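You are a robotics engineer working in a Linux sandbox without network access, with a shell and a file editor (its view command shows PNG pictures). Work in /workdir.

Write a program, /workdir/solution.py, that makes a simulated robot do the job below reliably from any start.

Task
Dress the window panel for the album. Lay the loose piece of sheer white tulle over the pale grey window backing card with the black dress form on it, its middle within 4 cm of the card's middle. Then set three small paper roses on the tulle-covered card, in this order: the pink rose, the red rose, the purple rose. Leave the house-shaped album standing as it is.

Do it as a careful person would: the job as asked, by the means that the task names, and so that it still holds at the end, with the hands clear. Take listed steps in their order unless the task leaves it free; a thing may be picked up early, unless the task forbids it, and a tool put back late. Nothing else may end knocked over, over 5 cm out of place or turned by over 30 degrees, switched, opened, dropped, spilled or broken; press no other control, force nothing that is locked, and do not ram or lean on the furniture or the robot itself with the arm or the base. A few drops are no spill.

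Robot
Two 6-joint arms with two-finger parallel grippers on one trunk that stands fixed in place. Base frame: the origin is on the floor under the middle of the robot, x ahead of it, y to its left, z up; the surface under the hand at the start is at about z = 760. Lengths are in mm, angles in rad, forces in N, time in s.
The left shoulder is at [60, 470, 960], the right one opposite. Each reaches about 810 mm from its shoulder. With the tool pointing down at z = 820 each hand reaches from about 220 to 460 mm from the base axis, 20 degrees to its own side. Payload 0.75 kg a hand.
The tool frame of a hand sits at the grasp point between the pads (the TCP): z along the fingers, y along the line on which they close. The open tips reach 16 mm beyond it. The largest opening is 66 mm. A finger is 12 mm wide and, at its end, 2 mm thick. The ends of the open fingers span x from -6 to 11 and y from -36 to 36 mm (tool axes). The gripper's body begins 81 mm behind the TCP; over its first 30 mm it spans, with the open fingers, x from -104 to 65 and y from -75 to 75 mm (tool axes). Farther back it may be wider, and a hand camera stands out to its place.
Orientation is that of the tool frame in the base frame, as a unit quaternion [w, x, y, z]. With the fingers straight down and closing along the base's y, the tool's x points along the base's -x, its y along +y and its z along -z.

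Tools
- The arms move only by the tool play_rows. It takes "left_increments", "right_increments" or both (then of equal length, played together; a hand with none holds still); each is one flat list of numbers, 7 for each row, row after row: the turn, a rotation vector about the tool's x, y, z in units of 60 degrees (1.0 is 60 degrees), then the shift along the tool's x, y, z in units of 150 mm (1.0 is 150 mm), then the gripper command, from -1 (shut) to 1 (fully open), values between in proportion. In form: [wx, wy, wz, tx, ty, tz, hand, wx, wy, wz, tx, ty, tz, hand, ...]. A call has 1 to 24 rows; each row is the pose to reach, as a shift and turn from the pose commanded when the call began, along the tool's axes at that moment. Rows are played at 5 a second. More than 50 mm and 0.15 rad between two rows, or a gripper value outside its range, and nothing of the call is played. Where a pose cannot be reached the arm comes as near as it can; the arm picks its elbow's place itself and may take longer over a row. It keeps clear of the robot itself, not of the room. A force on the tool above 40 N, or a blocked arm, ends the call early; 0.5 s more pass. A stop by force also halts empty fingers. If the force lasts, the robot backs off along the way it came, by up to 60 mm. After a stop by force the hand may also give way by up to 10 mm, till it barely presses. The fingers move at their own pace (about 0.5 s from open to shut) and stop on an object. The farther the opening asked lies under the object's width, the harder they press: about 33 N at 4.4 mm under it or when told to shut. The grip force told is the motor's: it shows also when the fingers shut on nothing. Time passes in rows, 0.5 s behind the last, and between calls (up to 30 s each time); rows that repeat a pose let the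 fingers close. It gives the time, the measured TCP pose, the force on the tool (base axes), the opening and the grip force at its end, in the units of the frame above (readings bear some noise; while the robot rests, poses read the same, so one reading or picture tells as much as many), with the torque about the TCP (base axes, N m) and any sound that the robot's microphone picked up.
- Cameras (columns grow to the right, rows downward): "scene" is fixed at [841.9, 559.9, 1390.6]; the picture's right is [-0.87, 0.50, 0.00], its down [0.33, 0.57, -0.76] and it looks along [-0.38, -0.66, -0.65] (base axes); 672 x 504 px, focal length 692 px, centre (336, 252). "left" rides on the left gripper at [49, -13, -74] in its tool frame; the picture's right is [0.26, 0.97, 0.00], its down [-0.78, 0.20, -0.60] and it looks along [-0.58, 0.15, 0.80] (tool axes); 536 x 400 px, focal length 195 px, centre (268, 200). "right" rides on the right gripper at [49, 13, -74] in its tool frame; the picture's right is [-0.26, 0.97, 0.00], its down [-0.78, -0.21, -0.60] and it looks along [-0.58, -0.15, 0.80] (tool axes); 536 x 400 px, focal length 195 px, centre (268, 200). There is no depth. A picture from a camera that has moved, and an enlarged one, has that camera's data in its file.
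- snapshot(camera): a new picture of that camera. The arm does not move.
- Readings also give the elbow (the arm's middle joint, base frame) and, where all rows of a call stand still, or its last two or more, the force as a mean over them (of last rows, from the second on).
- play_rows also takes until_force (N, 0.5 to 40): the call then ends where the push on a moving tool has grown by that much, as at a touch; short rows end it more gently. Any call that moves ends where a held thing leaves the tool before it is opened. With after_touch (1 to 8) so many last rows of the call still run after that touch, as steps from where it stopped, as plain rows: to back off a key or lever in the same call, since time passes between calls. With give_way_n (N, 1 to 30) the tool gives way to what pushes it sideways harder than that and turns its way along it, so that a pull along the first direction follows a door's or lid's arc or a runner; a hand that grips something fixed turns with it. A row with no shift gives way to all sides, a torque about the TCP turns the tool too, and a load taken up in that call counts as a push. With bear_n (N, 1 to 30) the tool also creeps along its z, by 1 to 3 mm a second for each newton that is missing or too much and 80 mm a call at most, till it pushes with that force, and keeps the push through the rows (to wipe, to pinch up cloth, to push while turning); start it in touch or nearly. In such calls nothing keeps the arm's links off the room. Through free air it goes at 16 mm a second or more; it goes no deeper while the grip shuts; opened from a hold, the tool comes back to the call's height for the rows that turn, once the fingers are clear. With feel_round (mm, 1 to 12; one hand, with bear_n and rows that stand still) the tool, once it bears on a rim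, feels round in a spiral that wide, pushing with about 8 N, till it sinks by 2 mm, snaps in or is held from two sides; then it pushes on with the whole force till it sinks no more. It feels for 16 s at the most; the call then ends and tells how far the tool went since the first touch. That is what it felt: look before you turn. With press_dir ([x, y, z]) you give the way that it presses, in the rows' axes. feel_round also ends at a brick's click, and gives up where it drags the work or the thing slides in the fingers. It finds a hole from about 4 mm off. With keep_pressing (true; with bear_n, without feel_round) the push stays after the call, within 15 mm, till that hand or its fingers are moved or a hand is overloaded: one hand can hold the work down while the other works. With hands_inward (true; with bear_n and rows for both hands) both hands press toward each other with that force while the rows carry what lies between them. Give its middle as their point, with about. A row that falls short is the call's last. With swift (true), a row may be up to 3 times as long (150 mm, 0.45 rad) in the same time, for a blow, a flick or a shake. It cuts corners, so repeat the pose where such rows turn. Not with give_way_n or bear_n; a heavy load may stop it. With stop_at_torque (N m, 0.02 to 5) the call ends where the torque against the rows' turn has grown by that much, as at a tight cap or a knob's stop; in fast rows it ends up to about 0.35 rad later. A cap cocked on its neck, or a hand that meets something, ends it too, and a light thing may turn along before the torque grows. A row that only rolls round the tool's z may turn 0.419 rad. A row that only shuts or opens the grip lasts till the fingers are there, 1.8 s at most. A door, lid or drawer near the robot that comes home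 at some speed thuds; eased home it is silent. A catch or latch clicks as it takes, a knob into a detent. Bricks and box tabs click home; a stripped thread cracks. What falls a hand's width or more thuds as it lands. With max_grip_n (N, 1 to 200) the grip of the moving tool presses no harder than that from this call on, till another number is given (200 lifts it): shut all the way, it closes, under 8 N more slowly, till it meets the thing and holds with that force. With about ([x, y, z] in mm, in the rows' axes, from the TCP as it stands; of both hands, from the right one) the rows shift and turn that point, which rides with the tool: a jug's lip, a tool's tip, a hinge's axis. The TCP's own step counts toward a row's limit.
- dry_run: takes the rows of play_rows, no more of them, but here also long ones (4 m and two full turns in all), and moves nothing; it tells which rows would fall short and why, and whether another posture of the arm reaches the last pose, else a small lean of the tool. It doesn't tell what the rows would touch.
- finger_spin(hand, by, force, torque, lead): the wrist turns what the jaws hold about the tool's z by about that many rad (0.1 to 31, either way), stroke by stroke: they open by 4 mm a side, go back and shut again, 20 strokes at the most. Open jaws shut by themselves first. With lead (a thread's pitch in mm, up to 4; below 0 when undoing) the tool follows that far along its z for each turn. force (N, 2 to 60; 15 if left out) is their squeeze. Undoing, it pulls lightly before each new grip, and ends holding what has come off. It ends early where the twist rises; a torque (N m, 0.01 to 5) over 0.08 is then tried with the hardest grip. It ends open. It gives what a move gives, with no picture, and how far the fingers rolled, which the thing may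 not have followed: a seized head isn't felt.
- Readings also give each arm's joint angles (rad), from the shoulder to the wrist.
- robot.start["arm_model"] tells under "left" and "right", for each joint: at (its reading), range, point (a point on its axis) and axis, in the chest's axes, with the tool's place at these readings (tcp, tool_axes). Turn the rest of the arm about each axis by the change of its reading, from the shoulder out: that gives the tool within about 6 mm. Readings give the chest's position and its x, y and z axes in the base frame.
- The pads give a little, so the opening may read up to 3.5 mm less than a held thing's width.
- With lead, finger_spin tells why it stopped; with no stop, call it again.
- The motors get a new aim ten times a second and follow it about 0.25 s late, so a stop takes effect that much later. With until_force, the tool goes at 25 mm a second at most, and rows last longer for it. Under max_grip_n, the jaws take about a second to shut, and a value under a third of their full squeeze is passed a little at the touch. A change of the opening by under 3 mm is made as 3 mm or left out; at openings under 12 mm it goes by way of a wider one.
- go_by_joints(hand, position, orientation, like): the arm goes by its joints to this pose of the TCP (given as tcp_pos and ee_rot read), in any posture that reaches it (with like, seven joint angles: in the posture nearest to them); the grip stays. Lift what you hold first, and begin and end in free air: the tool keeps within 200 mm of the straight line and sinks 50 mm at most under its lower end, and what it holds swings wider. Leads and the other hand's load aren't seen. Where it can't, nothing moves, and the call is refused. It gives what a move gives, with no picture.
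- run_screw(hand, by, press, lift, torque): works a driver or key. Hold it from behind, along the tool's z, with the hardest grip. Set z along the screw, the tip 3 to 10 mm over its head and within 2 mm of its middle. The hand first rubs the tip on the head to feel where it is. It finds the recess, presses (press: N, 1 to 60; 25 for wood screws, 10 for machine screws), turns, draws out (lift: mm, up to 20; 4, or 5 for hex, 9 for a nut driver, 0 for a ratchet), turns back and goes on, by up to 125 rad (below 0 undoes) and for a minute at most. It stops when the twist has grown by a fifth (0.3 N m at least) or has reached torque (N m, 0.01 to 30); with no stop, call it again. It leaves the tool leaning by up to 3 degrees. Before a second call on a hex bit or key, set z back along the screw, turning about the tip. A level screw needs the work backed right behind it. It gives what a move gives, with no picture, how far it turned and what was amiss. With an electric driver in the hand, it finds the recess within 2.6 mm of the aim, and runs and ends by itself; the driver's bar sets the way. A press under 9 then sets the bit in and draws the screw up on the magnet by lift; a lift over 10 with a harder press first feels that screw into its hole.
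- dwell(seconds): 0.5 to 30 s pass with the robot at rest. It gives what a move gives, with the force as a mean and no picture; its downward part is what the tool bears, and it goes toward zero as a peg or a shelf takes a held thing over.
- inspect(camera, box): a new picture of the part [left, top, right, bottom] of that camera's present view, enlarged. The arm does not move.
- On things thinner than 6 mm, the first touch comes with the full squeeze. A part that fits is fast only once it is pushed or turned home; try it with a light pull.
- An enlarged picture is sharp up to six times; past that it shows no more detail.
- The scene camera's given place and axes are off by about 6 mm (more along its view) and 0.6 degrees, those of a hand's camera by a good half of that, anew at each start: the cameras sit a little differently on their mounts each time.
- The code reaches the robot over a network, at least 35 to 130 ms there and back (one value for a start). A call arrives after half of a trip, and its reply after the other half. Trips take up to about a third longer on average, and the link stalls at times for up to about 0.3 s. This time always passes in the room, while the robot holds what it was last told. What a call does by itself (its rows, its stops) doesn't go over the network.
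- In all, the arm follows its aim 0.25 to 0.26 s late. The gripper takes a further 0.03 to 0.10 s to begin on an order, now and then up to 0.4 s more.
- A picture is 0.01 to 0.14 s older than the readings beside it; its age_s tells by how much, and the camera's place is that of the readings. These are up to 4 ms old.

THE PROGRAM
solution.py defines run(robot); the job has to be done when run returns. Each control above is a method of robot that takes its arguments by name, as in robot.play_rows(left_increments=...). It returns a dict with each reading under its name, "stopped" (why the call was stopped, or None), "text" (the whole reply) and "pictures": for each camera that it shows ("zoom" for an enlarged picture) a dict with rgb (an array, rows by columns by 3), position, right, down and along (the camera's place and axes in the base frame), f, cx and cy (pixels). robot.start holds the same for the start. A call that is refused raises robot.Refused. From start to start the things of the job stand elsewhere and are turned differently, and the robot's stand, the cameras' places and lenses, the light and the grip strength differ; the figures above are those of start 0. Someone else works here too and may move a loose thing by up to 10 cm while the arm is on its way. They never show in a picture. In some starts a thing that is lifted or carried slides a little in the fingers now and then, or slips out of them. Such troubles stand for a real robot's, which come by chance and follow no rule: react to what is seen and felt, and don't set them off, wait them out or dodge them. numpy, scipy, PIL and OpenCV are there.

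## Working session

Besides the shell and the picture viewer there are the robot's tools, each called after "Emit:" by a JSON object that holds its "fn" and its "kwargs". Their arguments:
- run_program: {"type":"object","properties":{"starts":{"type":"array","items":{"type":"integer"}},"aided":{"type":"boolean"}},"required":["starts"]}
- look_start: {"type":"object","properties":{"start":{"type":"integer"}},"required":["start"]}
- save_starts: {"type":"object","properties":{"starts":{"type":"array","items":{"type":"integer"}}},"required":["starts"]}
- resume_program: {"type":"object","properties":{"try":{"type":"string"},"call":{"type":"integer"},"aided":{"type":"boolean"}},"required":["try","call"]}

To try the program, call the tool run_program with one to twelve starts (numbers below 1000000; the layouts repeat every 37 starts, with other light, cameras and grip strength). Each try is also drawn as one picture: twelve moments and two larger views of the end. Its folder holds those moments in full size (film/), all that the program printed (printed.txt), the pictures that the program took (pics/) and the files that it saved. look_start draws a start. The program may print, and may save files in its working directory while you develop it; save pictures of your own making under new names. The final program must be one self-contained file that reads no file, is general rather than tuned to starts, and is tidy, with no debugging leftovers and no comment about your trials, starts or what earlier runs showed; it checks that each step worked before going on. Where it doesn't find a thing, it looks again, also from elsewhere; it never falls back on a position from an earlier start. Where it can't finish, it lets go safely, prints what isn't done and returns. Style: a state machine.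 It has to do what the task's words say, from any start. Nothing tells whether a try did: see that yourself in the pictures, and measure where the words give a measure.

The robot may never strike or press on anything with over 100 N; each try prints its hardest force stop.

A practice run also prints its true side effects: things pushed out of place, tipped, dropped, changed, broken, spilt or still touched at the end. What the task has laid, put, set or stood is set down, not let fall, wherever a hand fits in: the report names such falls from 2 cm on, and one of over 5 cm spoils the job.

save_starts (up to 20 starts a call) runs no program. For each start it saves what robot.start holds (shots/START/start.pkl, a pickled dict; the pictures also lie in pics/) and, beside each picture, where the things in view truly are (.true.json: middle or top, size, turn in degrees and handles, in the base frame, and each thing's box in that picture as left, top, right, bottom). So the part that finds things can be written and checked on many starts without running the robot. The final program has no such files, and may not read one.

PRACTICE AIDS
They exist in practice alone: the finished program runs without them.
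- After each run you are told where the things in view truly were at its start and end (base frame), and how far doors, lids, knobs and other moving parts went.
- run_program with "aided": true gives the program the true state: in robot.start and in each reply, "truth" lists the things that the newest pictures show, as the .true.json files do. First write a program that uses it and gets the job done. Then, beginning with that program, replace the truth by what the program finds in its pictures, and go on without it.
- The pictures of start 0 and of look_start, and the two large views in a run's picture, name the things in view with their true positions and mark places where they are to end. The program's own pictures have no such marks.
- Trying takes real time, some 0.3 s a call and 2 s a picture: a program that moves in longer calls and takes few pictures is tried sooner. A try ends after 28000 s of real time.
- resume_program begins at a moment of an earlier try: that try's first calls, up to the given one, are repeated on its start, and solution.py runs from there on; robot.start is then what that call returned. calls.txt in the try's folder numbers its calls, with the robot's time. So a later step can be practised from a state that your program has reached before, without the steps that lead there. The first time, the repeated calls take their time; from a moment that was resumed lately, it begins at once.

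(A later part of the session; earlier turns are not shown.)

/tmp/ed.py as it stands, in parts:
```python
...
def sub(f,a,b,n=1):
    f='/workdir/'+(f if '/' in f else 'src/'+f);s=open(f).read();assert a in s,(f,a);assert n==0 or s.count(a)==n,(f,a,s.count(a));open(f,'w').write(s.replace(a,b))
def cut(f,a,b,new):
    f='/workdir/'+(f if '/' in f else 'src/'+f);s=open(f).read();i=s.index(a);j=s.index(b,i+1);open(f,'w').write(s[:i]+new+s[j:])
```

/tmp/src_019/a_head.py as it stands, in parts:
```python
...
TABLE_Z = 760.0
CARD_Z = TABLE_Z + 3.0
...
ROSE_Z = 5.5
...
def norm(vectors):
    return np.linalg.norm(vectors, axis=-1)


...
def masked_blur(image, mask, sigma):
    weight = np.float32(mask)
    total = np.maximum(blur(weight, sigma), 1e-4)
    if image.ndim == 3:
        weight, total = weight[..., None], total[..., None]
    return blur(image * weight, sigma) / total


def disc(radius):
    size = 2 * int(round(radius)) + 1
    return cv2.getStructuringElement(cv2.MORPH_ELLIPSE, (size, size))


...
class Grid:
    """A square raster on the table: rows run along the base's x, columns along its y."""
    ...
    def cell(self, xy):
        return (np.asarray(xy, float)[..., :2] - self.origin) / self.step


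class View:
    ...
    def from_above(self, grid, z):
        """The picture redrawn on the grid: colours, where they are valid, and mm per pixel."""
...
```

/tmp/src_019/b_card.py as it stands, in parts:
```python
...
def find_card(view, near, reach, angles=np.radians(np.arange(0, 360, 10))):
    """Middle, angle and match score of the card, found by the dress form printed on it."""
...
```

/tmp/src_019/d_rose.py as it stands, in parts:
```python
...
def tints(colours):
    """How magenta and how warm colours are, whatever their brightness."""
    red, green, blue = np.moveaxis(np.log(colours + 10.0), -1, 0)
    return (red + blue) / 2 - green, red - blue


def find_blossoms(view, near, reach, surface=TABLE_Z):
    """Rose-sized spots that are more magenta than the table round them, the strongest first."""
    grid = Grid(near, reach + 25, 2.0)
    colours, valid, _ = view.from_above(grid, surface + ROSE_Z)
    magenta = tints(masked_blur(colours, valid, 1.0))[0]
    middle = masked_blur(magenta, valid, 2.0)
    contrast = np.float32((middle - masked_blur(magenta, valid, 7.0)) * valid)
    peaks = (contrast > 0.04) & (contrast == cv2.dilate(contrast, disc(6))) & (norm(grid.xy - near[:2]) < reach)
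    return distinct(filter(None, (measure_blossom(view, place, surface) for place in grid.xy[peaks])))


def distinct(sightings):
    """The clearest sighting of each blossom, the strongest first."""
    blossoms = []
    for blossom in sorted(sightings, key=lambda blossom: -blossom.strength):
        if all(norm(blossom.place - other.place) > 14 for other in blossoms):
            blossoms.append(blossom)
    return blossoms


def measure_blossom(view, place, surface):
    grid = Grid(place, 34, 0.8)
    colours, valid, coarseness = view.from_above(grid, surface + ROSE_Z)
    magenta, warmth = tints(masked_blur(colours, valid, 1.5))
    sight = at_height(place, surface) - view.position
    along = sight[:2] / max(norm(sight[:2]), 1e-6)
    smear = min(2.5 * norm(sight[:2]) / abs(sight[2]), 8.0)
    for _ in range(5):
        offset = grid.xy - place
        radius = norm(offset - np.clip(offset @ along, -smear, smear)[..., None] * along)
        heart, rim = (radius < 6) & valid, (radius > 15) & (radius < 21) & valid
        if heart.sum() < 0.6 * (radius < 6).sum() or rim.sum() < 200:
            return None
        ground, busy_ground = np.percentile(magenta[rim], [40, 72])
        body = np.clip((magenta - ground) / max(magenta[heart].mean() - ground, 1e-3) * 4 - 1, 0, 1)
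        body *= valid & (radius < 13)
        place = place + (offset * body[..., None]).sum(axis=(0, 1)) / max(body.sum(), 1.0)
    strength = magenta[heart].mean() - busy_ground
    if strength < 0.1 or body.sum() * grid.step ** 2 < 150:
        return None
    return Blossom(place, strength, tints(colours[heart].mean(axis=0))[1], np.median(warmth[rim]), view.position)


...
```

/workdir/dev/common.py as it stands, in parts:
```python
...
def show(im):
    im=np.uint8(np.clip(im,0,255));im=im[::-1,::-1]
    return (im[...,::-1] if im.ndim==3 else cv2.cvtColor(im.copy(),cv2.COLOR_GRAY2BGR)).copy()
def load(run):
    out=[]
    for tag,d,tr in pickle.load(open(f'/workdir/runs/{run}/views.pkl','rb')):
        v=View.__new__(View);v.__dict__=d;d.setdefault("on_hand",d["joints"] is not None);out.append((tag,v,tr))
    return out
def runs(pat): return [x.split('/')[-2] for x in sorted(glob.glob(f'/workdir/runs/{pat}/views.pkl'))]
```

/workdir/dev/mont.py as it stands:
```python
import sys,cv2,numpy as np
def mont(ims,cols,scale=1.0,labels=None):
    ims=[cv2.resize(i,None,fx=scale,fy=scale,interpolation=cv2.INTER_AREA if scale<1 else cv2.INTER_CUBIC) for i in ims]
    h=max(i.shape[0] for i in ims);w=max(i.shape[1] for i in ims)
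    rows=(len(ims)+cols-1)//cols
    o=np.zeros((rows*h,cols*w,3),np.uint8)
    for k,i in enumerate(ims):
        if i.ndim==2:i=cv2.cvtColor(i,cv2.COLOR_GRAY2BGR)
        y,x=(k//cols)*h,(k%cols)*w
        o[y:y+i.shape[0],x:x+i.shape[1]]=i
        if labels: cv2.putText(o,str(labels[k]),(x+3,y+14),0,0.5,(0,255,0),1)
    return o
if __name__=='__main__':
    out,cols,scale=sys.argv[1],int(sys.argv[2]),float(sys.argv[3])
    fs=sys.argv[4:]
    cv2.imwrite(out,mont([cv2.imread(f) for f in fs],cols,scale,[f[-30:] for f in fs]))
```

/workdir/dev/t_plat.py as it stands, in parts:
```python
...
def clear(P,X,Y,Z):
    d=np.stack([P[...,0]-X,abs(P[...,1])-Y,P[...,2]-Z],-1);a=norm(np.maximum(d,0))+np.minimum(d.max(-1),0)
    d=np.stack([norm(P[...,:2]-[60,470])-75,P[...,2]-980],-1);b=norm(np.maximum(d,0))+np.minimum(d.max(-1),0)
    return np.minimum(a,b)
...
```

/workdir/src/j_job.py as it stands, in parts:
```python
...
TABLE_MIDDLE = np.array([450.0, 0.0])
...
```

```bash
cd /workdir; cat src/f_kin.py src/g_arm.py src/h_eyes.py src/i_plan.py; cat dev/build.sh dev/devlog.py dev/x3.py
```

```text
# ---------------------------------------------------------------- the arm

TOOL_IN_WRIST = np.array([[0.0, 0.0, 1.0], [0.0, 1.0, 0.0], [-1.0, 0.0, 0.0]])


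def about(axis, angle):
    i, j = (axis + 1) % 3, (axis + 2) % 3
    matrix = np.eye(3)
    matrix[i, i] = matrix[j, j] = np.cos(angle)
    matrix[j, i] = np.sin(angle)
    matrix[i, j] = -matrix[j, i]
    return matrix


class Linkage:
    """Joints: waist, upper arm's dip, elbow's bend, forearm's roll, wrist's bend, tool's roll."""

    def __init__(self, start, side):
        model = start["arm_model"][side]
        points = np.array(model["point"], float)
        self.shoulder = points[1] + start["chest position"]
        self.upper = norm(points[3] - points[1])
        self.fore = norm(points[5] - points[3])
        self.hand = norm(model["tcp"] - points[5])

    def elbow(self, joints):
        return self.shoulder + self.upper * (about(2, joints[0]) @ about(1, joints[1]))[:, 0]

    def pose(self, joints):
        fore = about(2, joints[0]) @ about(1, joints[1] + joints[2])
        axes = fore @ about(0, joints[3]) @ about(1, joints[4]) @ about(0, joints[5]) @ TOOL_IN_WRIST
        return self.elbow(joints) + self.fore * fore[:, 0] + self.hand * axes[:, 2], axes

    def joints(self, position, axes):
        wrist = position - self.hand * axes[:, 2] - self.shoulder
        waist = np.arctan2(wrist[1], wrist[0])
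        cosine = (wrist @ wrist - self.upper ** 2 - self.fore ** 2) / (2 * self.upper * self.fore)
        elbow = np.arccos(np.clip(cosine, -1, 1))
        dip = -np.arctan2(wrist[2], norm(wrist[:2]))
        dip -= np.arctan2(self.fore * np.sin(elbow), self.upper + self.fore * np.cos(elbow))
        rest = (about(2, waist) @ about(1, dip + elbow)).T @ axes @ TOOL_IN_WRIST.T
        return np.array([waist, dip, elbow, np.arctan2(rest[1, 0], -rest[2, 0]),
                         np.arccos(np.clip(rest[0, 0], -1, 1)), np.arctan2(rest[0, 1], rest[0, 2])])


TIP = np.array([2.5, 0.0, 16.0])
TIP_HALF_WIDTH = 6.0
ROWS_PER_CALL = 24


class Stance(namedtuple("Stance", "place height heading lean")):
    """The fingertips' middle over the table, the z of their lowest edge, and how the fingers lean."""

    def pose(self):
        axes = tool_axes(self.heading, self.lean)
        return at_height(self.place, self.height + TIP_HALF_WIDTH * abs(np.sin(self.lean))) - axes @ TIP, axes

    def at(self, height):
        return self._replace(height=height)


def between(begin, end, shift, angle):
    """Poses after the first up to the second, no farther apart than the shift and the angle."""
    swing = turn_vector(begin[1].T @ end[1])
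    count = int(max(1, np.ceil(norm(end[0] - begin[0]) / shift), np.ceil(norm(swing) / angle)))
    return [(begin[0] + part * (end[0] - begin[0]), begin[1] @ turn(part * swing))
            for part in np.arange(1, count + 1) / count]


class Arm:
    """One arm, moved by the true place of its fingertips, with the joints' errors and friction made up for."""

    def __init__(self, robot, side):
        self.robot, self.side = robot, side
        self.linkage = Linkage(robot.start, side)
        self.joint_error = np.zeros(6)
        self.lead_trim = np.zeros((2, 6))
        self.asked_opening = FULL_OPENING
        self.take_in(robot.start)
        self.begin_afresh()
        camera = View(robot.start["pictures"][side])
        position, axes = self.reading
        self.mount = (camera.position - position) @ axes, axes.T @ camera.axes

    def take_in(self, reply):
        w, x, y, z = reply[self.side + "_ee_rot"]
        self.reading = np.array(reply[self.side + "_tcp_pos"], float), Rotation.from_quat([x, y, z, w]).as_matrix()
        self.joints = self.linkage.joints(*self.reading)
        self.opening = reply[self.side + "_gripper_width"]

    def begin_afresh(self):
        self.aim, self.planned, self.share = self.reading, self.joints, np.full(6, 0.5)

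    @property
    def stance(self):
        return self.stance_of(self.joints)

    def stance_of(self, joints):
        position, axes = self.linkage.pose(joints + self.joint_error)
        tip = position + axes @ TIP
        lean = np.arctan2(-axes[2, 0], -axes[2, 2])
        return Stance(tip[:2], tip[2] - TIP_HALF_WIDTH * abs(np.sin(lean)), np.arctan2(-axes[0, 1], axes[1, 1]), lean)

    def outward(self, place):
        return bearing(self.linkage.shoulder, place)

    def distance(self, places):
        return norm(places - self.linkage.shoulder[:2])

    def line(self, begin, end, pace):
        """Stances along a straight line, with the hand turning the way that its wrist allows."""
        ends = np.array([[*place, height, self.outward(place) + wrap(heading - self.outward(place)), lean]
                         for place, height, heading, lean in (begin, end)])
        change = ends[1] - ends[0]
        count = int(np.ceil(max(norm(change[:3]) / pace, norm(change[3:]) / 0.11, 1)))
        return [Stance(row[:2], *row[2:]) for row in np.linspace(*ends, count + 1)[1:]]

    def leads(self, joints):
        """How far each joint's aim has to lie ahead for the joint to turn backward, or forward."""
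        lever = (self.linkage.upper * np.cos(joints[1]) + self.linkage.fore * np.cos(joints[1] + joints[2])) / 450
        backward = [-0.0025, 0.005 - 0.033 * lever, -0.011, -0.003, -0.006, -0.002]
        forward = [0.0025, 0.023 - 0.010 * lever, 0.007, 0.003, 0.003, 0.002]
        return np.array([backward, forward]) + self.lead_trim

    def learn_leads(self, before):
        lead = self.linkage.joints(*self.aim) - self.joints
        for way, sign in enumerate((-1, 1)):
            slid = (self.share == way) & (sign * (self.joints - before) > 0.006)
            self.lead_trim[way] += 0.7 * slid * np.clip(lead - self.leads(self.joints)[way], -0.006, 0.006)
        self.lead_trim = np.clip(self.lead_trim, -0.012, 0.012)

    def play(self, aims, **options):
        """Play the aims (poses as the motors read them). False if the arm was stopped or fell short."""
        for first in range(0, len(aims), ROWS_PER_CALL):
            chunk = aims[first:first + ROWS_PER_CALL]
            origin, frame = self.aim
            rows = [np.r_[turn_vector(frame.T @ axes) / (np.pi / 3), (position - origin) @ frame / 150,
                          2 * self.asked_opening / FULL_OPENING - 1] for position, axes in chunk]
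            reply = self.robot.play_rows(**{self.side + "_increments": np.ravel(rows).tolist()}, **options)
            self.take_in(reply)
            if reply["stopped"] or "out of reach" in reply["text"]:
                note("halted", reply["text"].split("\n")[-2:])
                self.begin_afresh()
                return False
            self.aim = chunk[-1]
        return True

    def move(self, *stances, pace=30.0, in_free_air=True):
        """Go through the stances in straight lines at this pace (mm a row)."""
        before, aims = self.joints, [self.aim]
        for begin, end in zip((self.stance_of(self.planned),) + stances, stances):
            for stance in self.line(begin, end, pace):
                joints = self.linkage.joints(*stance.pose()) - self.joint_error
                backward, forward = self.leads(joints)
                self.share, self.planned = np.clip(self.share + (joints - self.planned) / 0.002, 0, 1), joints
                aims += between(aims[-1], self.linkage.pose(joints + backward + self.share * (forward - backward)), 48, 0.14)
        arrived = self.play(aims[1:] + aims[-1:])
        if arrived and in_free_air:
            self.learn_leads(before)
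        note("   mv", np.r_[stance.place, stance.height], np.degrees(stance[2:]), "err", np.r_[self.stance.place - stance.place, self.stance.height - stance.height], self.opening)
        return arrived

    def grip(self, opening, force=200.0):
        """Move the fingers and wait till they are at rest."""
        self.asked_opening = opening
        for _ in range(5):
            before = self.opening
            self.play([self.aim] * 3, max_grip_n=force)
            if min(abs(self.opening - before), abs(self.opening - opening)) < 0.6:
                return

    def lower(self, stance, surface):
        """Creep down till the fingertips are at the stance's height, or press lightly on the surface."""
        goal = max(stance.height, surface) + 10
        if not self.move(stance.at(goal), pace=6):
            return False
        stance = stance._replace(place=2 * stance.place - self.stance.place)
        least_lag = self.stance.height - goal
        while self.stance.height > stance.height + 0.7:
            goal -= np.clip(self.stance.height - stance.height, 1.5, 2.5)
            if not self.move(stance.at(goal), in_free_air=False):
                return False
            lag = self.stance.height - goal
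            least_lag = min(least_lag, lag)
            if lag - least_lag > (5 if self.stance.height < surface + 3 else 11):
                return self.stance.height < surface + 6
        return True

    def ease(self, rise):
        planned = self.stance_of(self.planned)
        self.move(planned.at(planned.height + rise), in_free_air=False)


# ---------------------------------------------------------------- cameras and their calibration

def tip_corners(opening):
    """The fingertips' corners that stand out most in a hand picture, in the tool frame."""
    return np.array([TIP + [TIP_HALF_WIDTH, side * (opening / 2 + 1.2), 0] for side in (-1, 1)])


def find_tip_corners(view, expected):
    """Pixels of the two dark fingertips' corners, or None unless both stand against something bright."""
    grey = cv2.resize(blur(view.rgb.mean(axis=2), 0.5), None, fx=3, fy=3, interpolation=cv2.INTER_CUBIC)
    corners = []
    for side, pixel in zip((-1, 1), expected):
        left, top = np.int32(3 * (pixel - 18))
        crop = grey[top:top + 108, left:left + 108]
        dark, bright = np.percentile(crop, [1, 80])
        if bright < 110 or dark > 0.45 * bright:
            return None
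        finger = cv2.morphologyEx(np.uint8(crop < (dark + bright) / 2), cv2.MORPH_OPEN, disc(2))
        count, labels, stats, _ = cv2.connectedComponentsWithStats(finger)
        if count < 2:
            return None
        rows, cols = np.nonzero(labels == 1 + stats[1:, cv2.CC_STAT_AREA].argmax())
        apex = np.argmax(-rows - 0.6 * side * cols)
        if not (3 < rows[apex] < 104 and 3 < cols[apex] < 104):
            return None
        corners.append((np.array([left + cols[apex], top + rows[apex]]) - 1) / 3)
    return np.array(corners)


class Eyes:
    """Takes pictures, and fits the errors of joints and cameras so that all pictures agree on the table."""

    JOINTS, MOUNT_TURN, MOUNT_SHIFT = slice(0, 6), slice(6, 9), slice(9, 12)
    SCENE_TURN, SCENE_SHIFT = slice(12, 15), slice(15, 18)
    SPREAD = np.r_[np.radians([1.2, 1, 1, 4, 2.5, 4]), [0.006] * 3, [3.0] * 3, [0.01] * 3, [7.0] * 3]

    def __init__(self, robot, arm):
        self.robot, self.arm = robot, arm
        self.errors = np.zeros(len(self.SPREAD))
        self.card_sightings = []
        self.tip_sightings = []
        self.ties = []
        self.overview = self.adopt(robot.start["pictures"]["scene"])

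    def mount(self, errors):
        position, axes = self.arm.mount
        return position + errors[self.MOUNT_SHIFT], turn(errors[self.MOUNT_TURN]) @ axes

    def camera_pose(self, view, errors):
        if not view.on_hand:
            return view.stated[0] + errors[self.SCENE_SHIFT], turn(errors[self.SCENE_TURN]) @ view.stated[1]
        position, axes = self.arm.linkage.pose(view.joints + errors[self.JOINTS])
        offset, mount_axes = self.mount(errors)
        return position + axes @ offset, axes @ mount_axes

    def adopt(self, picture, on_hand=False):
        view = View(picture)
        view.stated, view.on_hand = (view.position, view.axes), on_hand
        view.joints, view.opening = self.arm.joints, self.arm.opening
        if on_hand:
            axes = view.axes @ self.arm.mount[1].T
            view.joints = self.arm.linkage.joints(view.position - axes @ self.arm.mount[0], axes)
        return self.correct(view)

    def correct(self, view):
        view.position, view.axes = self.camera_pose(view, self.errors)
        view.hidden = self.fingers_in(view) if view.on_hand else self.hand_in(view)
        return view

    def hand_in(self, view):
        position, axes = self.arm.linkage.pose(view.joints + self.errors[self.JOINTS])
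        pixels = np.clip(view.project(position + hand_skin(view.opening + 10) @ axes.T), -1e4, 1e4)
        return grow(cv2.fillConvexPoly(np.zeros(view.rgb.shape[:2], np.uint8), cv2.convexHull(np.int32(pixels)), 1), 8)

    def fingers_in(self, view):
        mask = np.zeros(view.rgb.shape[:2], np.uint8)
        for side in (-1, 1):
            edges = np.array([[8.5, 0, 16], [20, 36, -40], [-22, 0, -50], [-4, 0, 16]]) + [0, view.opening / 2, 0]
            apex, outer, inner, heel = view.project(edges * [1, side, 1], self.mount(self.errors))
            outer, inner = apex + 5 * (outer - apex), heel + 5 * (inner - heel)
            cv2.fillPoly(mask, [np.int32([apex, outer, outer + [0, 900], inner, heel])], 1)
        return grow(mask, 3 if self.tip_sightings else 10)

    def hand(self):
        return self.adopt(self.robot.snapshot(camera=self.arm.side)["pictures"][self.arm.side], on_hand=True)

    def scene(self):
        return self.adopt(self.robot.snapshot(camera="scene")["pictures"]["scene"])

    def zoom(self, xy, radius):
        """An enlarged scene picture that takes in this radius (mm) round a spot of the table."""
        overview, spot = self.correct(self.overview), at_height(xy, TABLE_Z)
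        size = np.array(overview.rgb.shape[1::-1], float)
        half = size * np.clip(overview.focal * radius / norm(spot - overview.position) / size[1], 1 / 12, 0.49)
        middle = np.clip(overview.project(spot), half, size - half)
        box = [int(edge) for edge in np.r_[middle - half, middle + half]]
        return self.adopt(self.robot.inspect(camera="scene", box=box)["pictures"]["zoom"])

    def misfit(self, errors):
        poses = {view: self.camera_pose(view, errors) for view in {view for tie in self.ties for view in tie[:2]}}
        read, corrected = (self.arm.linkage.pose(self.arm.joints + error)[0] for error in (0, errors[self.JOINTS]))
        parts = [np.tile(corrected - read, 4) / 10]
        for first, second, pixels_a, pixels_b, tolerance in self.ties:
            gap = first.ground(pixels_a, TABLE_Z + 1.3, poses[first]) - second.ground(pixels_b, TABLE_Z + 1.3, poses[second])
            parts.append(gap[:, :2].ravel() / tolerance)
        for view, pixels in self.tip_sightings:
            parts.append((view.project(tip_corners(view.opening), self.mount(errors)) - pixels).ravel() / 0.7)
        return np.concatenate(parts)

    def refit(self):
        self.errors = robust_fit(self.misfit, self.errors, self.SPREAD)
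        self.arm.joint_error = self.errors[self.JOINTS]
        for view, _ in self.card_sightings:
            self.correct(view)

    @property
    def scene_is_tied(self):
        return not all(view.on_hand for view, _ in self.card_sightings)

    def tie_by_fingertips(self, view):
        pixels = find_tip_corners(view, view.project(tip_corners(view.opening), self.mount(self.errors)))
        if pixels is not None:
            self.tip_sightings.append((view, pixels))

    def tie_by_card(self, view, card):
        """Refit roughly, so that this view shows the card where the first one does. Gives the card's place."""
        seen = find_card(self.correct(view), card.middle, 60, card.angle + np.radians([-10, 0, 10]))
        if seen.score < CARD_MATCH - 0.06:
            return card
        marks = seen.middle + np.array([[35, FORM_OFFSET], [-25, FORM_OFFSET]]) @ plane_turn(seen.angle).T
        self.card_sightings.append((view, view.project(at_height(marks, CARD_Z))))
        first, first_pixels = self.card_sightings[0]
        self.ties = [(first, other, first_pixels, pixels, 3.0) for other, pixels in self.card_sightings[1:]]
        self.refit()
        return find_card(view, seen.middle, 60, seen.angle + np.radians([-5, 0, 5]))

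    def tie_by_texture(self, centre):
        """Refit on ever more and finer matches between the views; gives the number of them that agree."""
        views = [view for view, _ in self.card_sightings]
        for half, reach, sigma, tolerance in ((130, 11, 3.0, 3.0), (200, 7, 2.0, 1.5), (200, 4, 1.5, 1.0)):
            grid = Grid(centre, half, 1.25)
            textures = [table_texture(view, grid, sigma) for view in views]
            ties = []
            for a in range(len(views)):
                for b in range(a):
                    spots_a, spots_b = common_spots(textures[a], textures[b], grid, reach)
                    if len(spots_a) >= 6:
                        keep = np.unique(np.linspace(0, len(spots_a) - 1, 16).astype(int))
                        ties.append((views[a], views[b], views[a].project(spots_a[keep]), views[b].project(spots_b[keep]), tolerance))
            if not ties:
                return 0
            self.ties = ties
            self.refit()
        return int((np.abs(self.misfit(self.errors)) < 1.5).sum()) // 2


# ---------------------------------------------------------------- keeping clear

STAND_CORNER = np.array([180.0, 600.0, 833.0])
ARM_FOOT = np.array([85.0, 980.0])
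UNSEEN_AIR = np.array([690.0, 1100.0])
CLEAR_Z = 1030.0
CARRY_Z = TABLE_Z + 31
FREE_VIEW = np.radians(9)
UNSAFE = 25.0


def hand_skin(opening):
    """Points on the fingers, the gripper's body and its camera, in the tool frame."""
    depths = np.linspace(-16, 200, 19)
    thickness = np.interp(depths, [-16, 55, 111], [7, 20, 35])
    width = np.interp(depths, [-16, 55, 111, 200], [opening / 2 + 3, opening / 2 + 40, opening / 2 + 42, 35])
    points = [np.c_[2 + a * thickness, b * width, -depths] for a in (-1, 1) for b in (-1, 1)]
    bulges = ((-104, -95), (-104, -125), (-70, -85), (42, -66), (62, -70), (68, -88))
    return np.vstack(points + [[(x, y, z) for y in (-28, 28) for x, z in bulges]])


def outside(excess):
    """Signed distance from a box, given by how much points exceed each of its bounds."""
    return norm(np.maximum(excess, 0)) + np.minimum(excess.max(axis=-1), 0)


def rest(arm):
    """Straight up, over everything on the table, and aside."""
    arm.move(arm.stance.at(max(CLEAR_Z, arm.stance.height)), Stance(arm.linkage.shoulder[:2] + [270, 0], CLEAR_Z, 0.0, 0.0))


class Planner:
    """Rates stances and ways by the joints' ranges and by the room left to the robot's stand and to tall things.

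    The cameras don't cover the air high over the far part of the table, so that counts as taken.
    """

    def __init__(self, arm):
        self.arm = arm
        self.skin = hand_skin(44)
        self.tall_things = cKDTree(np.zeros((1, 3)))

    def avoid(self, clouds):
        points = without_strays(np.vstack([np.zeros((0, 3)), *clouds]))
        self.tall_things = cKDTree(np.vstack([np.zeros((1, 3)), points[points[:, 0] > STAND_CORNER[0] + 30]]))

    def cost(self, stance):
        linkage = self.arm.linkage
        position, axes = stance.pose()
        joints = linkage.joints(position, axes)
        _, dip, elbow, fore_roll, bend, roll = joints - self.arm.joint_error
        if not (-1.8 < dip < -0.19 and 0.35 < elbow < 2.8 and abs(fore_roll) < 1.9 and 0.25 < bend < 2.1 and abs(roll) < 2.95):
            return np.inf
        hand = position + self.skin @ axes.T
        to_stand = outside(np.c_[hand[:, 0], np.abs(hand[:, 1]), hand[:, 2]] - STAND_CORNER)
        out_and_up = np.c_[self.arm.distance(hand[:, :2]), hand[:, 2]]
        own_room = min(to_stand.min(), outside(out_and_up - ARM_FOOT).min())
        if own_room < 10:
            return np.inf
        forearm = np.linspace(linkage.elbow(joints), position - linkage.hand * axes[:, 2], 6)
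        room = min(self.tall_things.query(hand)[0].min(), self.tall_things.query(forearm)[0].min() - 35,
                   outside(UNSEEN_AIR - out_and_up).min())
        crowding = (max(0, 30 - own_room) / 10) ** 2 + (max(0, 70 - room) / 20) ** 2
        return crowding + (max(0, 0.75 - elbow) / 0.3) ** 2 + (max(0, 0.5 - bend) / 0.2) ** 2 + (fore_roll / 1.2) ** 2

    def way_cost(self, *stances):
        steps = [step for begin, end in zip(stances, stances[1:]) for step in self.arm.line(begin, end, 35)]
        return max(self.cost(step) for step in steps)

    def best_pair(self, takes, puts, mismatch):
        """Of (dislike, stance) options to take a thing and to put it down, the best two with a safe way between."""
        takes, puts = ([(cost, stance) for dislike, stance in options if np.isfinite(cost := dislike + self.cost(stance))]
                       for options in (takes, puts))
        pairs = sorted(((a + b + mismatch(take, put), take, put) for a, take in takes for b, put in puts), key=lambda pair: pair[0])
        best, least = None, UNSAFE
        for cost, take, put in pairs[:60]:
            if cost < least and (total := cost + 0.5 * self.way_cost(take.at(CARRY_Z), put.at(CARRY_Z))) < least:
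                best, least = (take, put), total
        note("  pair", least, best and np.degrees([best[0][2:], best[1][2:]]).ravel())
        return best

    def viewpoint(self, spot, height, heading, lean):
        """A stance, like the one asked for, from which the fingers leave the hand camera a free view of the spot."""
        options = []
        for tilt in np.radians(np.arange(0, 41, 5)):
            ahead, _, above = tool_axes(0, tilt) @ (self.arm.mount[0] - TIP)
            for off_middle in np.radians([0, 12, 24]):
                setback = ahead + (above + height - TABLE_Z) * np.tan(tilt + FREE_VIEW + off_middle)
                for swing in np.radians(np.arange(-180, 180, 20)):
                    dislike = 2 * swing ** 2 + 6 * (tilt - lean) ** 2 + 30 * off_middle ** 2
                    options.append((dislike, Stance(spot - setback * toward(heading + swing), height, heading + swing, tilt)))
        best, least = None, UNSAFE
        for dislike, stance in sorted(options, key=lambda option: option[0]):
            if dislike < least and (cost := dislike + self.cost(stance)) < least:
                best, least = stance, cost
        return best

    def travel(self, goal):
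        """Rise, cross over as low as is safe, and come down to the goal."""
        here = self.arm.stance
        lowest = max(min(here.height, goal.height), TABLE_Z + (50 if norm(goal.place - here.place) > 15 else 0))
        ways = [(here.at(max(level, here.height)), goal.at(max(level, goal.height)), goal)
                for level in (lowest, max(here.height, goal.height, TABLE_Z + 120), CLEAR_Z)]
        costs = [self.way_cost(*way) + 0.3 * rank for rank, way in enumerate(ways)]
        return min(costs) < UNSAFE and self.arm.move(*ways[int(np.argmin(costs))])
cd /workdir; cat src/*.py dev/devlog.py "$@" > solution.py; python -m py_compile solution.py


import pickle
np.set_printoptions(precision=1,suppress=True,linewidth=200)
_LOG=open('log.txt','w');_KEEP=[];_LEADS=[];_ST=[''];_TR=[None];_JOB=[]
def _f(x):
    if isinstance(x,(float,np.floating)):return round(float(x),2)
    if isinstance(x,np.ndarray):return np.round(x.astype(float),1).tolist()
    if isinstance(x,(list,tuple)):return [_f(y) for y in x]
    if isinstance(x,dict):return {k:_f(v) for k,v in x.items()}
    return x
def note(*a):
    if a[0]=='STATE':_ST[0]=a[1]
    print(*[_f(x) for x in a],file=_LOG,flush=True)
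def _truth(tr):
    o=[]
    for t in tr or []:
        if t['name']=='tulle piece':
            C=np.array(t['own_corners']);d=C[0]+C[3]-C[1]-C[2];o.insert(0,'tulle %s top %.0f open %.2f rot %.0f'%(t['centre'],t['top_z'],t['lies_open'],np.degrees(np.arctan2(-d[0],d[1]))))
        if t['name']=='paper rose':o.append('rose %s/%s'%(t['centre'],t['tilt']))
        if t['name']=='window backing' and 'centre' in t:o.append('card %s'%t['centre'][:2])
    return '; '.join(o).replace('.0','')
def peek():
    if _TR[0] is not None:_JOB[0].eyes.hand()
    return ''
class _Spy:
    def __init__(s,r): s.r=r;s.start=r.start;s.Refused=r.Refused;s.said=''
    def __getattr__(s,n):
        def f(**k):
            r=getattr(s.r,n)(**k)
            if n in('snapshot','inspect') and 'truth' in r:
                _TR[0]=r['truth'];t=_truth(r['truth'])
                if t!=s.said:s.said=t;note('    TRUE',t)
            return r
        return f
_adopt=Eyes.adopt
def _adopt2(s,p,on_hand=False):
    v=_adopt(s,p,on_hand);_KEEP.append((_ST[0]+('' if on_hand else '_z'),s,v,_TR[0]));return v
Eyes.adopt=_adopt2
_ll=Arm.learn_leads
def _ll2(s,before):
    _LEADS.append((s.side,before,s.joints,s.linkage.joints(*s.aim),s.share,s.planned));_ll(s,before)
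Arm.learn_leads=_ll2
def run(robot):
    _JOB.append(Job(_Spy(robot)))
    try:_JOB[0].run()
    finally:
        pickle.dump([(tag,E.correct(v).__dict__,tr) for tag,E,v,tr in _KEEP],open('views.pkl','wb'));pickle.dump(_LEADS,open('leads.pkl','wb'))

_init=Job.__init__
def _init2(s,robot):
    _init(s,robot)
    x=max(t['centre'][0] for t in robot.start['truth'] if t['name']=='paper rose')
    PINCHES[:]=VAR[int(x)]+PINCHES[-2:];note('NB',PINCHES[:2])
Job.__init__=_init2
VAR={546:[(12,-46,o) for o in(12,16,20,24)],576:[(12,-46,o) for o in(20,24,28)],607:[(12,-28,o) for o in(16,20,24)]}
```

```bash
cd /workdir; ls runs | tr '\n' ' '; cat dev/tl.py dev/brief.py dev/ed.py; python dev/tl.py '01[89]*' | grep -v ' rel ' | awk '/^0/{if(l)print l; print; n=0; next}{n++; if(n<=3)print; l=$0}END{print l}'
```

```text
003_start2 004_start0 005_start0 005_start37 006_start11 006_start15 006_start21 007_start21 008_start11 008_start15 008_start21 009_start2 010_start12 010_start3 011_start1 011_start4 011_start6 011_start7 011_start9 012_start6 013_start14 013_start18 013_start5 014_start5 015_start5 016_start5 017_start13 017_start5 017_start6 017_start7 018_start18 018_start49 018_start51 018_start57 018_start61 018_start63 019_start18 019_start32 019_start45 019_start48 019_start67 019_start72 020_start67 021_start67 022_start67 023_start67 024_start40 024_start41 024_start46 024_start47 025_start0 025_start1 025_start3 import sys,glob,re
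for f in sorted(glob.glob(f'/workdir/runs/{sys.argv[1]}/log.txt')):
    print(f.split('/')[-2]);last='';shown='';prev=''
    for l in open(f):
        w=l.split()
        if w[0]=='TRUE' and w[1]=='tulle':
            last=l.strip()[11:].split(';')[0].replace(', ',',')+' '+' '.join(r.replace(', ',',') for r in re.findall(r'rose (\[.*?\]/\d+)',l) if abs(eval(r.split('/')[0])[1])<120)
        if w[0]=='mv':prev=l.strip()[3:].split(' err')[0].replace(', ',',')
        if w[0]=='pinch':print('   pinch',prev,w[1])
        if w[0]=='release':print('   rel',prev,last)
        if w[0]=='tulle':
            e=eval(re.search(r'\[\[.*?\].*?\]',l).group(0));print('  ',last,'<- seen %d,%d/%d s%.1f'%(*e[0],e[1]*57.3,e[2]))
import sys,glob,re
for f in sorted(glob.glob(f'/workdir/runs/{sys.argv[1]}/log.txt')):
    out=[];errs=[]
    for l in open(f):
        w=l.split();l=l.strip()
        if w[0]=='STATE':out.append({'clear_the_view':'','look_around':'LA','calibrate':'CAL','search_tulle':'ST','locate_tulle':'LT','pinch_tulle':'PT','lay_tulle':'LAY','sort_roses':'SORT','find_rose':'FIND','pick_rose':'PICK','set_rose':'SET','check_panel':'CHK','choose_step':'','check_roses':'CHK','check_tulle':'CT'}.get(w[1],w[1]))
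        elif w[0]=='cal':out.append('(%s %s)'%(w[1],w[4][0]))
        elif w[0]=='tall':out.append('t%s/%s'%(w[1],w[3].split('.')[0]))
        elif w[0]=='pinch':out.append('(%s z%s)'%(w[1],w[2]))
        elif w[0]=='tulle':out.append('(s%s d%s)'%(w[4][:-1],w[-1].split('.')[0]))
        elif w[0]=='grip':out.append('g%s'%w[1])
        elif w[0]=='release':out.append('r%s'%w[2])
        elif w[0]=='rose?':out.append('?')
        elif w[0]=='halted':out.append('HALT[%s]'%l.split("', '")[-1][:90])
        elif w[0]=='mv':errs.append(eval(re.search(r'err (\[.*?\])',l).group(1)))
        elif w[0]=='NB':out.append(l)
    pr=open(f.replace('log.txt','printed.txt')).read().strip()
    print(f.split('/')[-2],' '.join(out),'| maxerr',[round(max(abs(e[i]) for e in errs)) for i in range(3)],pr[-400:],'\n')
import re
def sub(f,a,b,n=1):
    f='/workdir/'+(f if '/' in f else 'src/'+f);s=open(f).read();assert a in s,(f,a);assert n==0 or s.count(a)==n,(f,a,s.count(a));open(f,'w').write(s.replace(a,b))
def cut(f,a,b,new):
    f='/workdir/'+(f if '/' in f else 'src/'+f);s=open(f).read();i=s.index(a);j=s.index(b,i+1);open(f,'w').write(s[:i]+new+s[j:])
018_start18
   [304,17,763] top 766 open 10 rot 4  <- seen 328,22/5 s0.7
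   pinch [343.4,21.8,757.5] [-85.0,27.0] 1.5
   [455,29,768] top 779 open 10 rot -10  <- seen 491,27/0 s0.4
   [455,29,768] top 779 open 10 rot -10  <- seen 785,227/84 s0.3
018_start49
   [304,67,763] top 766 open 10 rot 4  <- seen 298,71/5 s0.8
   pinch [311.5,72.4,755.0] [-85.0,19.0] 1.6
   [473,72,767] top 776 open 10 rot -3  <- seen 466,75/-5 s1.5
   [473,72,766] top 778 open 10 rot -2 [456,42,767]/0 [456,74,768]/1 [459,101,768]/3 <- seen 468,73/0 s1.9
018_start51
   [298,-203,763] top 766 open 10 rot -40 [552,-78,764]/0 <- seen 286,-201/-40 s0.7
   pinch [296.7,-209.1,755.0] [50.0,11.0] 5.6
   [414,-312,772] top 789 open 0.92 rot -58 [552,-78,764]/0 <- seen 395,-304/-69 s1.5
   [415,-313,767] top 783 open 0.95 rot -58  <- seen 397,-308/-69 s1.4
018_start57
   [304,67,763] top 766 open 10 rot 4  <- seen 301,68/5 s0.6
   pinch [315.1,68.8,755.0] [-85.0,23.0] 3.5
   [461,72,773] top 787 open 0.94 rot -7  <- seen 450,65/-14 s1.8
   [464,74,768] top 781 open 0.95 rot -5 [447,40,768]/1 [449,68,768]/2 [450,97,768]/1 <- seen 459,69/-14 s1.7
018_start61
   [304,17,763] top 766 open 10 rot 4  <- seen 306,18/5 s0.7
   pinch [320.0,17.9,755.0] [-85.0,23.0] 2.4
   [458,22,773] top 786 open 0.95 rot -6  <- seen 452,14/-14 s1.5
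   [458,22,773] top 786 open 0.95 rot -6  <- seen 452,14/-14 s1.5
018_start63
   [304,67,763] top 766 open 10 rot 4  <- seen 304,68/5 s0.7
   pinch [318.8,69.5,755.0] [-85.0,23.0] 1.7
   [479,73,772] top 784 open 0.99 rot -6  <- seen 474,68/-14 s0.8
   [479,73,768] top 780 open 0.99 rot -5 [464,36,768]/4 [459,68,768]/1 [457,96,768]/2 <- seen 475,68/-14 s1.3
019_start18
   [304,17,763] top 766 open 10 rot 4  <- seen 328,20/5 s0.7
   pinch [342.1,19.7,757.5] [-85.0,27.0] 1.6
   [464,23,773] top 786 open 0.94 rot -4  <- seen 488,21/9 s1.4
   [469,32,768] top 787 open 0.94 rot -3 [456,-3,768]/6 [455,24,767]/1 [457,52,768]/1 <- seen 490,23/0 s1.4
019_start32
   [203,298,763] top 766 open 10 rot 50  <- seen 200,301/49 s0.5
   [203,298,763] top 766 open 10 rot 50  <- seen 200,301/49 s0.5
019_start45
   [304,17,763] top 766 open 10 rot 4  <- seen 300,18/5 s0.7
   pinch [314.3,19.0,755.0] [-85.0,23.0] 1.7
   [459,24,773] top 788 open 0.94 rot 1  <- seen 456,15/-5 s2.5
   [468,31,767] top 781 open 0.95 rot 4 [455,-4,768]/1 [459,16,768]/7 [456,45,768]/1 <- seen 456,28/25 s2.6
019_start48
   [304,17,763] top 766 open 10 rot 4  <- seen 302,15/5 s0.7
   pinch [316.8,14.5,755.0] [-85.0,23.0] 2.2
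   [461,27,772] top 790 open 0.95 rot -1  <- seen 454,18/-9 s3.1
   [463,24,770] top 792 open 0.94 rot 7 [459,-12,768]/8 [447,23,769]/7 [448,48,768]/3 <- seen 458,16/0 s3.2
019_start67
   [304,17,763] top 766 open 10 rot 4  <- seen 308,14/5 s0.7
   pinch [322.2,14.7,755.0] [-85.0,27.0] 1.7
   [461,24,773] top 785 open 0.92 rot 8  <- seen 465,12/9 s3.1
   [545,-20,772] top 785 open 0.94 rot -111 [458,-12,767]/0 [454,19,767]/0 [451,41,767]/0 <- seen 477,-3/64 s1.3
019_start72
   [304,-33,763] top 766 open 10 rot 4  <- seen 307,-31/5 s0.6
   pinch [325.1,-33.9,762.5] [-85.0,27.0] 0.0
   [299,-32,763] top 766 open 10 rot 5  <- seen 302,-31/5 s0.6
   [462,-25,769] top 783 open 0.98 rot 9 [456,-65,768]/5 [448,-33,768]/2 [443,-3,768]/2 <- seen 462,-27/5 s3.1
```

```bash
cd /workdir; cat dev/common.py | head -60; cat dev/t_chk.py; grep -v ' mv' runs/025_start1/log.txt | tail -32 | cut -c1-260
```

```text
import sys,glob,pickle,json,time
sys.path.insert(0,'/workdir/dev')
exec(compile(''.join(open(f).read() for f in sorted(glob.glob('/workdir/src/*.py'))),'sol','exec'))
from mont import mont
np.set_printoptions(precision=2,suppress=True,linewidth=170)
def things(s):
    T={}
    for c in ['scene','left','right']:
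        for t in json.load(open(f'/workdir/shots/{s}/pics/000_{c}.true.json'))['things']:
            T[(t['name'],tuple(t.get('centre',t.get('top'))))]=t
    return T
def start(s): return pickle.load(open(f'/workdir/shots/{s}/start.pkl','rb'))
STARTS=sorted(int(x.split('/')[-1]) for x in glob.glob('/workdir/shots/*'))
def show(im):
    im=np.uint8(np.clip(im,0,255));im=im[::-1,::-1]
    return (im[...,::-1] if im.ndim==3 else cv2.cvtColor(im.copy(),cv2.COLOR_GRAY2BGR)).copy()
def load(run):
    out=[]
    for tag,d,tr in pickle.load(open(f'/workdir/runs/{run}/views.pkl','rb')):
        v=View.__new__(View);v.__dict__=d;d.setdefault("on_hand",d["joints"] is not None);out.append((tag,v,tr))
    return out
def runs(pat): return [x.split('/')[-2] for x in sorted(glob.glob(f'/workdir/runs/{pat}/views.pkl'))]
from common import *
ims=[];lab=[]
for r in runs(sys.argv[1]):
    L=load(r);V=[(t,v,tr) for t,v,tr in L if t.startswith('check_roses')]
    if not V:continue
    tc=[t for _,_,tr in L for t in tr or [] if t['name']=='window backing' and 'centre' in t]
    card=max((find_card(v,TABLE_MIDDLE if not tc else np.array(tc[0]['centre'][:2]),60 if tc else 400) for t,v,_ in [x for x in L if x[0]=='calibrate'][-1:]),key=lambda c:c.score)
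    n=2 if V[1][0].endswith('_z') else 1
    o=[]
    for k,(t,v,tr) in enumerate(V[:3*n]):
        B=find_blossoms(v,card.middle,130,CARD_Z+1);o.append(' '.join('%.2f'%b.strength+('' if norm(b.place-card.middle)<60 else '!') for b in B))
        if k>=(n if '61' in r else 2*n) and k<(2*n if '61' in r else 3*n):
            g=Grid(card.middle,70,0.7);im=np.uint8(np.clip(v.from_above(g,CARD_Z+6)[0],0,255))
            for b in B:cv2.circle(im,tuple(np.int32(g.cell(b.place))[::-1].tolist()),2,(0,255,0),-1)
            ims.append(show(im));lab.append(r[9:])
    print(r,' | '.join(o).replace('0.','.'))
cv2.imwrite('/workdir/dev/m1.png',mont(ims[:24],6,1.0,lab))
  card [[[484.0, -78.0], 2.91, 0.7], [[554.0, -212.0], 0.77, 0.72]]
  check [441.3, -17.4] [[440.2, -16.0], 0.28, 0.32, 0.01]
  check [445.0, -43.1] [[442.1, -39.5], 0.71, 1.16, 0.02]
  tulle [[459.0, -35.5], 0.26, 1.72] off card 5.41
STATE choose_step
STATE pick_rose
  pair 0.38 [285.0, 23.0, -51.4, 27.0]
  rose 70 [406.3, 128.0] [[405.5, 129.4], 0.45, 0.03, 0.44]
  rose 22 [405.5, 129.4] [[405.7, 129.4], 0.46, 0.05, 0.45]
  grip 19.2 759.74
STATE set_rose
    TRUE tulle [466, -31, 766] top 777 open 10 rot 16; rose [446, -13, 768]/3; rose [448, -37, 768]/2; rose [453, -57, 774]/3; card [467, -28]
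  release 19.2 770.29 
STATE check_panel
    TRUE tulle [466, -31, 766] top 776 open 10 rot 16; rose [446, -13, 768]/3; rose [448, -37, 768]/2; rose [453, -57, 767]/1; card [467, -28]
  card [[[490.0, -77.0], 3.09, 0.66], [[554.0, -212.0], 0.77, 0.72]]
  check [450.0, -64.0] None
  check [440.2, -16.0] [[440.4, -16.7], 0.21, 0.27, 0.01]
  check [442.1, -39.5] [[442.4, -41.4], 0.65, 1.05, 0.02]
  tulle [[459.0, -35.5], 0.26, 1.32] off card 5.41
STATE find_rose
  rose? [450.0, -64.0] [[[444.1, -43.1], 0.56, 1.0, 0.02], [[441.9, -17.7], 0.23, 0.29, 0.02]] []
  rose? [482.0, -31.0] [[[443.9, -43.6], 0.61, 0.98, 0.02], [[442.0, -17.8], 0.23, 0.26, 0.01]] []
  rose? [282.0, -31.0] [[[445.6, -44.0], 0.49, 0.81, 0.01], [[443.3, -17.9], 0.24, 0.27, 0.01]] []
  rose? [482.0, 169.0] [[[443.0, -45.7], 0.51, 0.9, 0.01], [[440.7, -20.6], 0.2, 0.27, 0.01]] []
  rose? [282.0, -231.0] [] []
  rose? [282.0, 169.0] [] []
  rose? [682.0, 169.0] [] []
    TRUE tulle [466, -31, 766] top 776 open 10 rot 16; rose [446, -13, 768]/3; rose [448, -37, 768]/2; rose [453, -57, 767]/1
  rose? [482.0, 369.0] [] []
  rose? [282.0, 369.0] [] []
  rose? [682.0, 369.0] [] [[[765.7, 559.2], 0.16], [[769.0, 479.2], 0.16]]
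```

```bash
cd /workdir/dev; cat > t_chk.py <<'E'
from common import *
ims=[];lab=[]
for r in [r for p in sys.argv[1:] for r in runs(p)]:
    L=load(r);V=[(t,v,tr) for t,v,tr in L if t.startswith('check_')]
    if not V:continue
    tc=[t for _,_,tr in L for t in tr or [] if t['name']=='window backing' and 'centre' in t]
    card=max((find_card(v,TABLE_MIDDLE if not tc else np.array(tc[0]['centre'][:2]),60 if tc else 400) for t,v,_ in [x for x in L if x[0]=='calibrate'][-1:]),key=lambda c:c.score)
    n=2 if V[-1][0].endswith('_z') else 1
    o=[]
    for k,(t,v,tr) in enumerate(V[-n:]):
        B=find_blossoms(v,card.middle,130,CARD_Z+1);o.append(' '.join('%.2f'%b.strength+('' if norm(b.place-card.middle)<60 else '!') for b in B))
        g=Grid(card.middle,70,0.7);im=np.uint8(np.clip(v.from_above(g,CARD_Z+6)[0],0,255))
        for b in B:cv2.circle(im,tuple(np.int32(g.cell(b.place))[::-1].tolist()),2,(0,255,0),-1)
        ims.append(show(im));lab.append(r[9:])
    print(r,' | '.join(o).replace('0.','.'))
cv2.imwrite('/workdir/dev/m1.png',mont(ims[:24],6,1.0,lab))
E
python t_chk.py '025*' '024*' '019*'
```

```text
025_start0 .69 .30 .21 | .79 .41 .33
025_start1 .65 .21 | .77 .32
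025_start3 .76 .31 .21 | .80 .39 .30
024_start40 .47 .25 .19 | .74 .32 .24
024_start41 .69 .28 .24 | .67 .36 .29
024_start46  | .12 .10
024_start47 .47 .19 .18 | .74 .29 .24
019_start18 .45 .26 .17
019_start45 .75 .30 | .63 .36 .25
019_start48 .73 .32 .10 | .72 .41 .13
019_start67 .71 .28 .20
019_start72 .66 .30 .23 | .82 .33 .27
```

View /workdir/dev/m1.png

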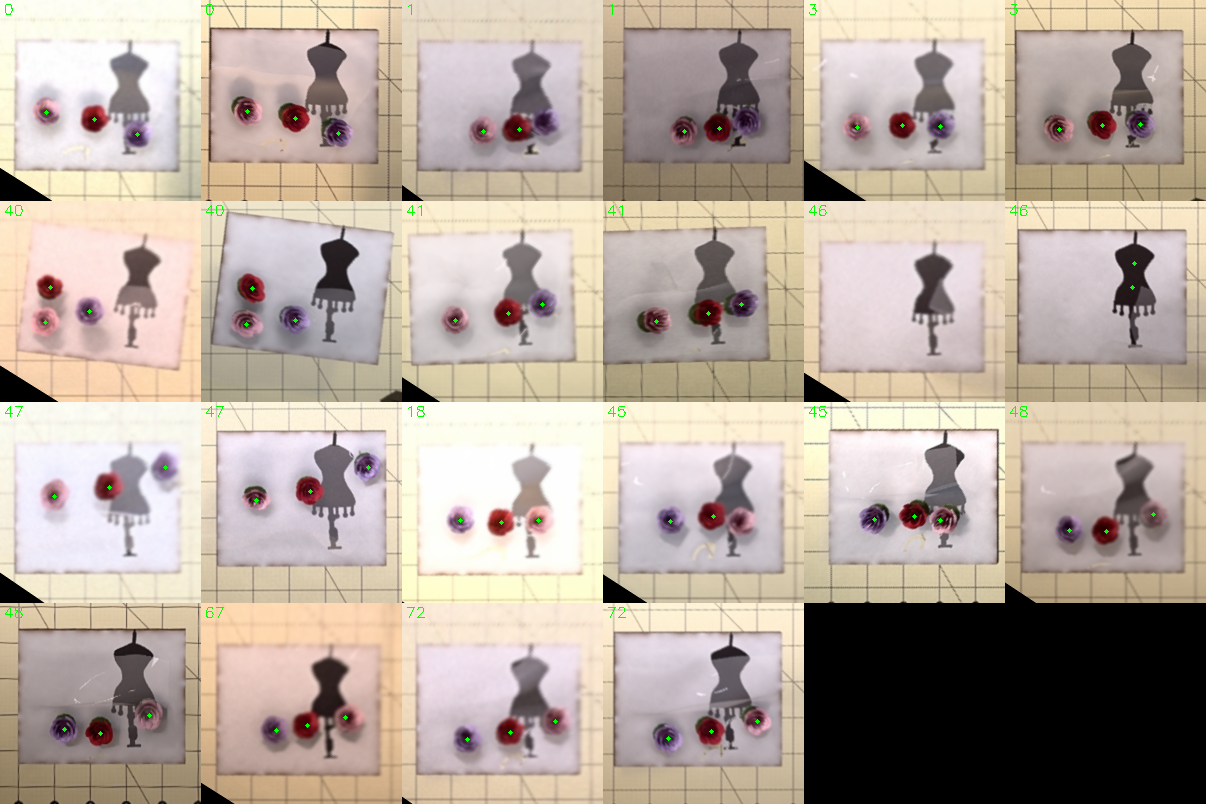

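```bash
cd /workdir/dev; python - <<'E'
from ed import *
cut('d_rose.py','def find_blossoms','def distinct','''def clear_of(grid, blossoms, radius):
    return np.all([norm(grid.xy - blossom.place) > radius for blossom in blossoms], axis=0)


def find_blossoms(view, near, reach, surface=TABLE_Z):
    """Rose-sized spots that are more magenta than the table round them, the strongest first.

    A second round, blind to what the first has found, finds a pale rose that touches a strong one.
    """
    grid = Grid(near, reach + 25, 2.0)
    colours, valid, _ = view.from_above(grid, surface + ROSE_Z)
    magenta = tints(masked_blur(colours, valid, 1.0))[0]
    blossoms, wanted = [], norm(grid.xy - near[:2]) < reach
    for _ in range(2):
        free = valid & clear_of(grid, blossoms, 13)
        contrast = np.float32((masked_blur(magenta, free, 2.0) - masked_blur(magenta, free, 7.0)) * free)
        peaks = (contrast > 0.04) & (contrast == cv2.dilate(contrast, disc(6))) & wanted
        blossoms = distinct(blossoms + [seen for place in grid.xy[peaks] if (seen := measure_blossom(view, place, surface, blossoms))])
        wanted &= ~clear_of(grid, blossoms, 30)
    return blossoms


''')
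sub('d_rose.py','''def measure_blossom(view, place, surface):
    grid = Grid(place, 34, 0.8)
    colours, valid, coarseness = view.from_above(grid, surface + ROSE_Z)
''','''def measure_blossom(view, place, surface, neighbours):
    grid = Grid(place, 34, 0.8)
    colours, valid, coarseness = view.from_above(grid, surface + ROSE_Z)
    valid &= clear_of(grid, neighbours, 13)
''')
E
cat > t_two.py <<'E'
from common import *
import common
ims=[];lab=[];n=0
m0=common.measure_blossom
new=[]
def mb(v,p,s,nb):
    r=m0(v,p,s,nb)
    if r and nb and all(norm(r.place-b.place)>14 for b in nb):new.append((r,min(norm(r.place-b.place) for b in nb)))
    return r
common.measure_blossom=mb
for r in [r for p in sys.argv[1:] for r in runs(p)]:
    for t,v,tr in load(r):
        if t.split('_z')[0] not in('look_around','sort_roses','find_rose','pick_rose','check_panel','check_roses'):continue
        new.clear();n+=1
        find_blossoms(v,TABLE_MIDDLE,450,CARD_Z+1 if t.startswith('check') else TABLE_Z)
        for b,d in new:
            g=Grid(b.place,50,0.7);im=np.uint8(np.clip(v.from_above(g,CARD_Z+4)[0],0,255));cv2.circle(im,(71,71),2,(0,255,0),-1)
            ims.append(show(im));lab.append('%s %s %.2f %d'%(r[9:],t[:4],b.strength,d))
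print(n,len(ims))
cv2.imwrite('/workdir/dev/m1.png',mont(ims[:40],8,1.0,lab))
E
time python t_two.py '025*' '019*' '024_start4[01]'
```

```text
276 53
real	0m31.501s
user	0m29.799s
sys	0m1.613s
```

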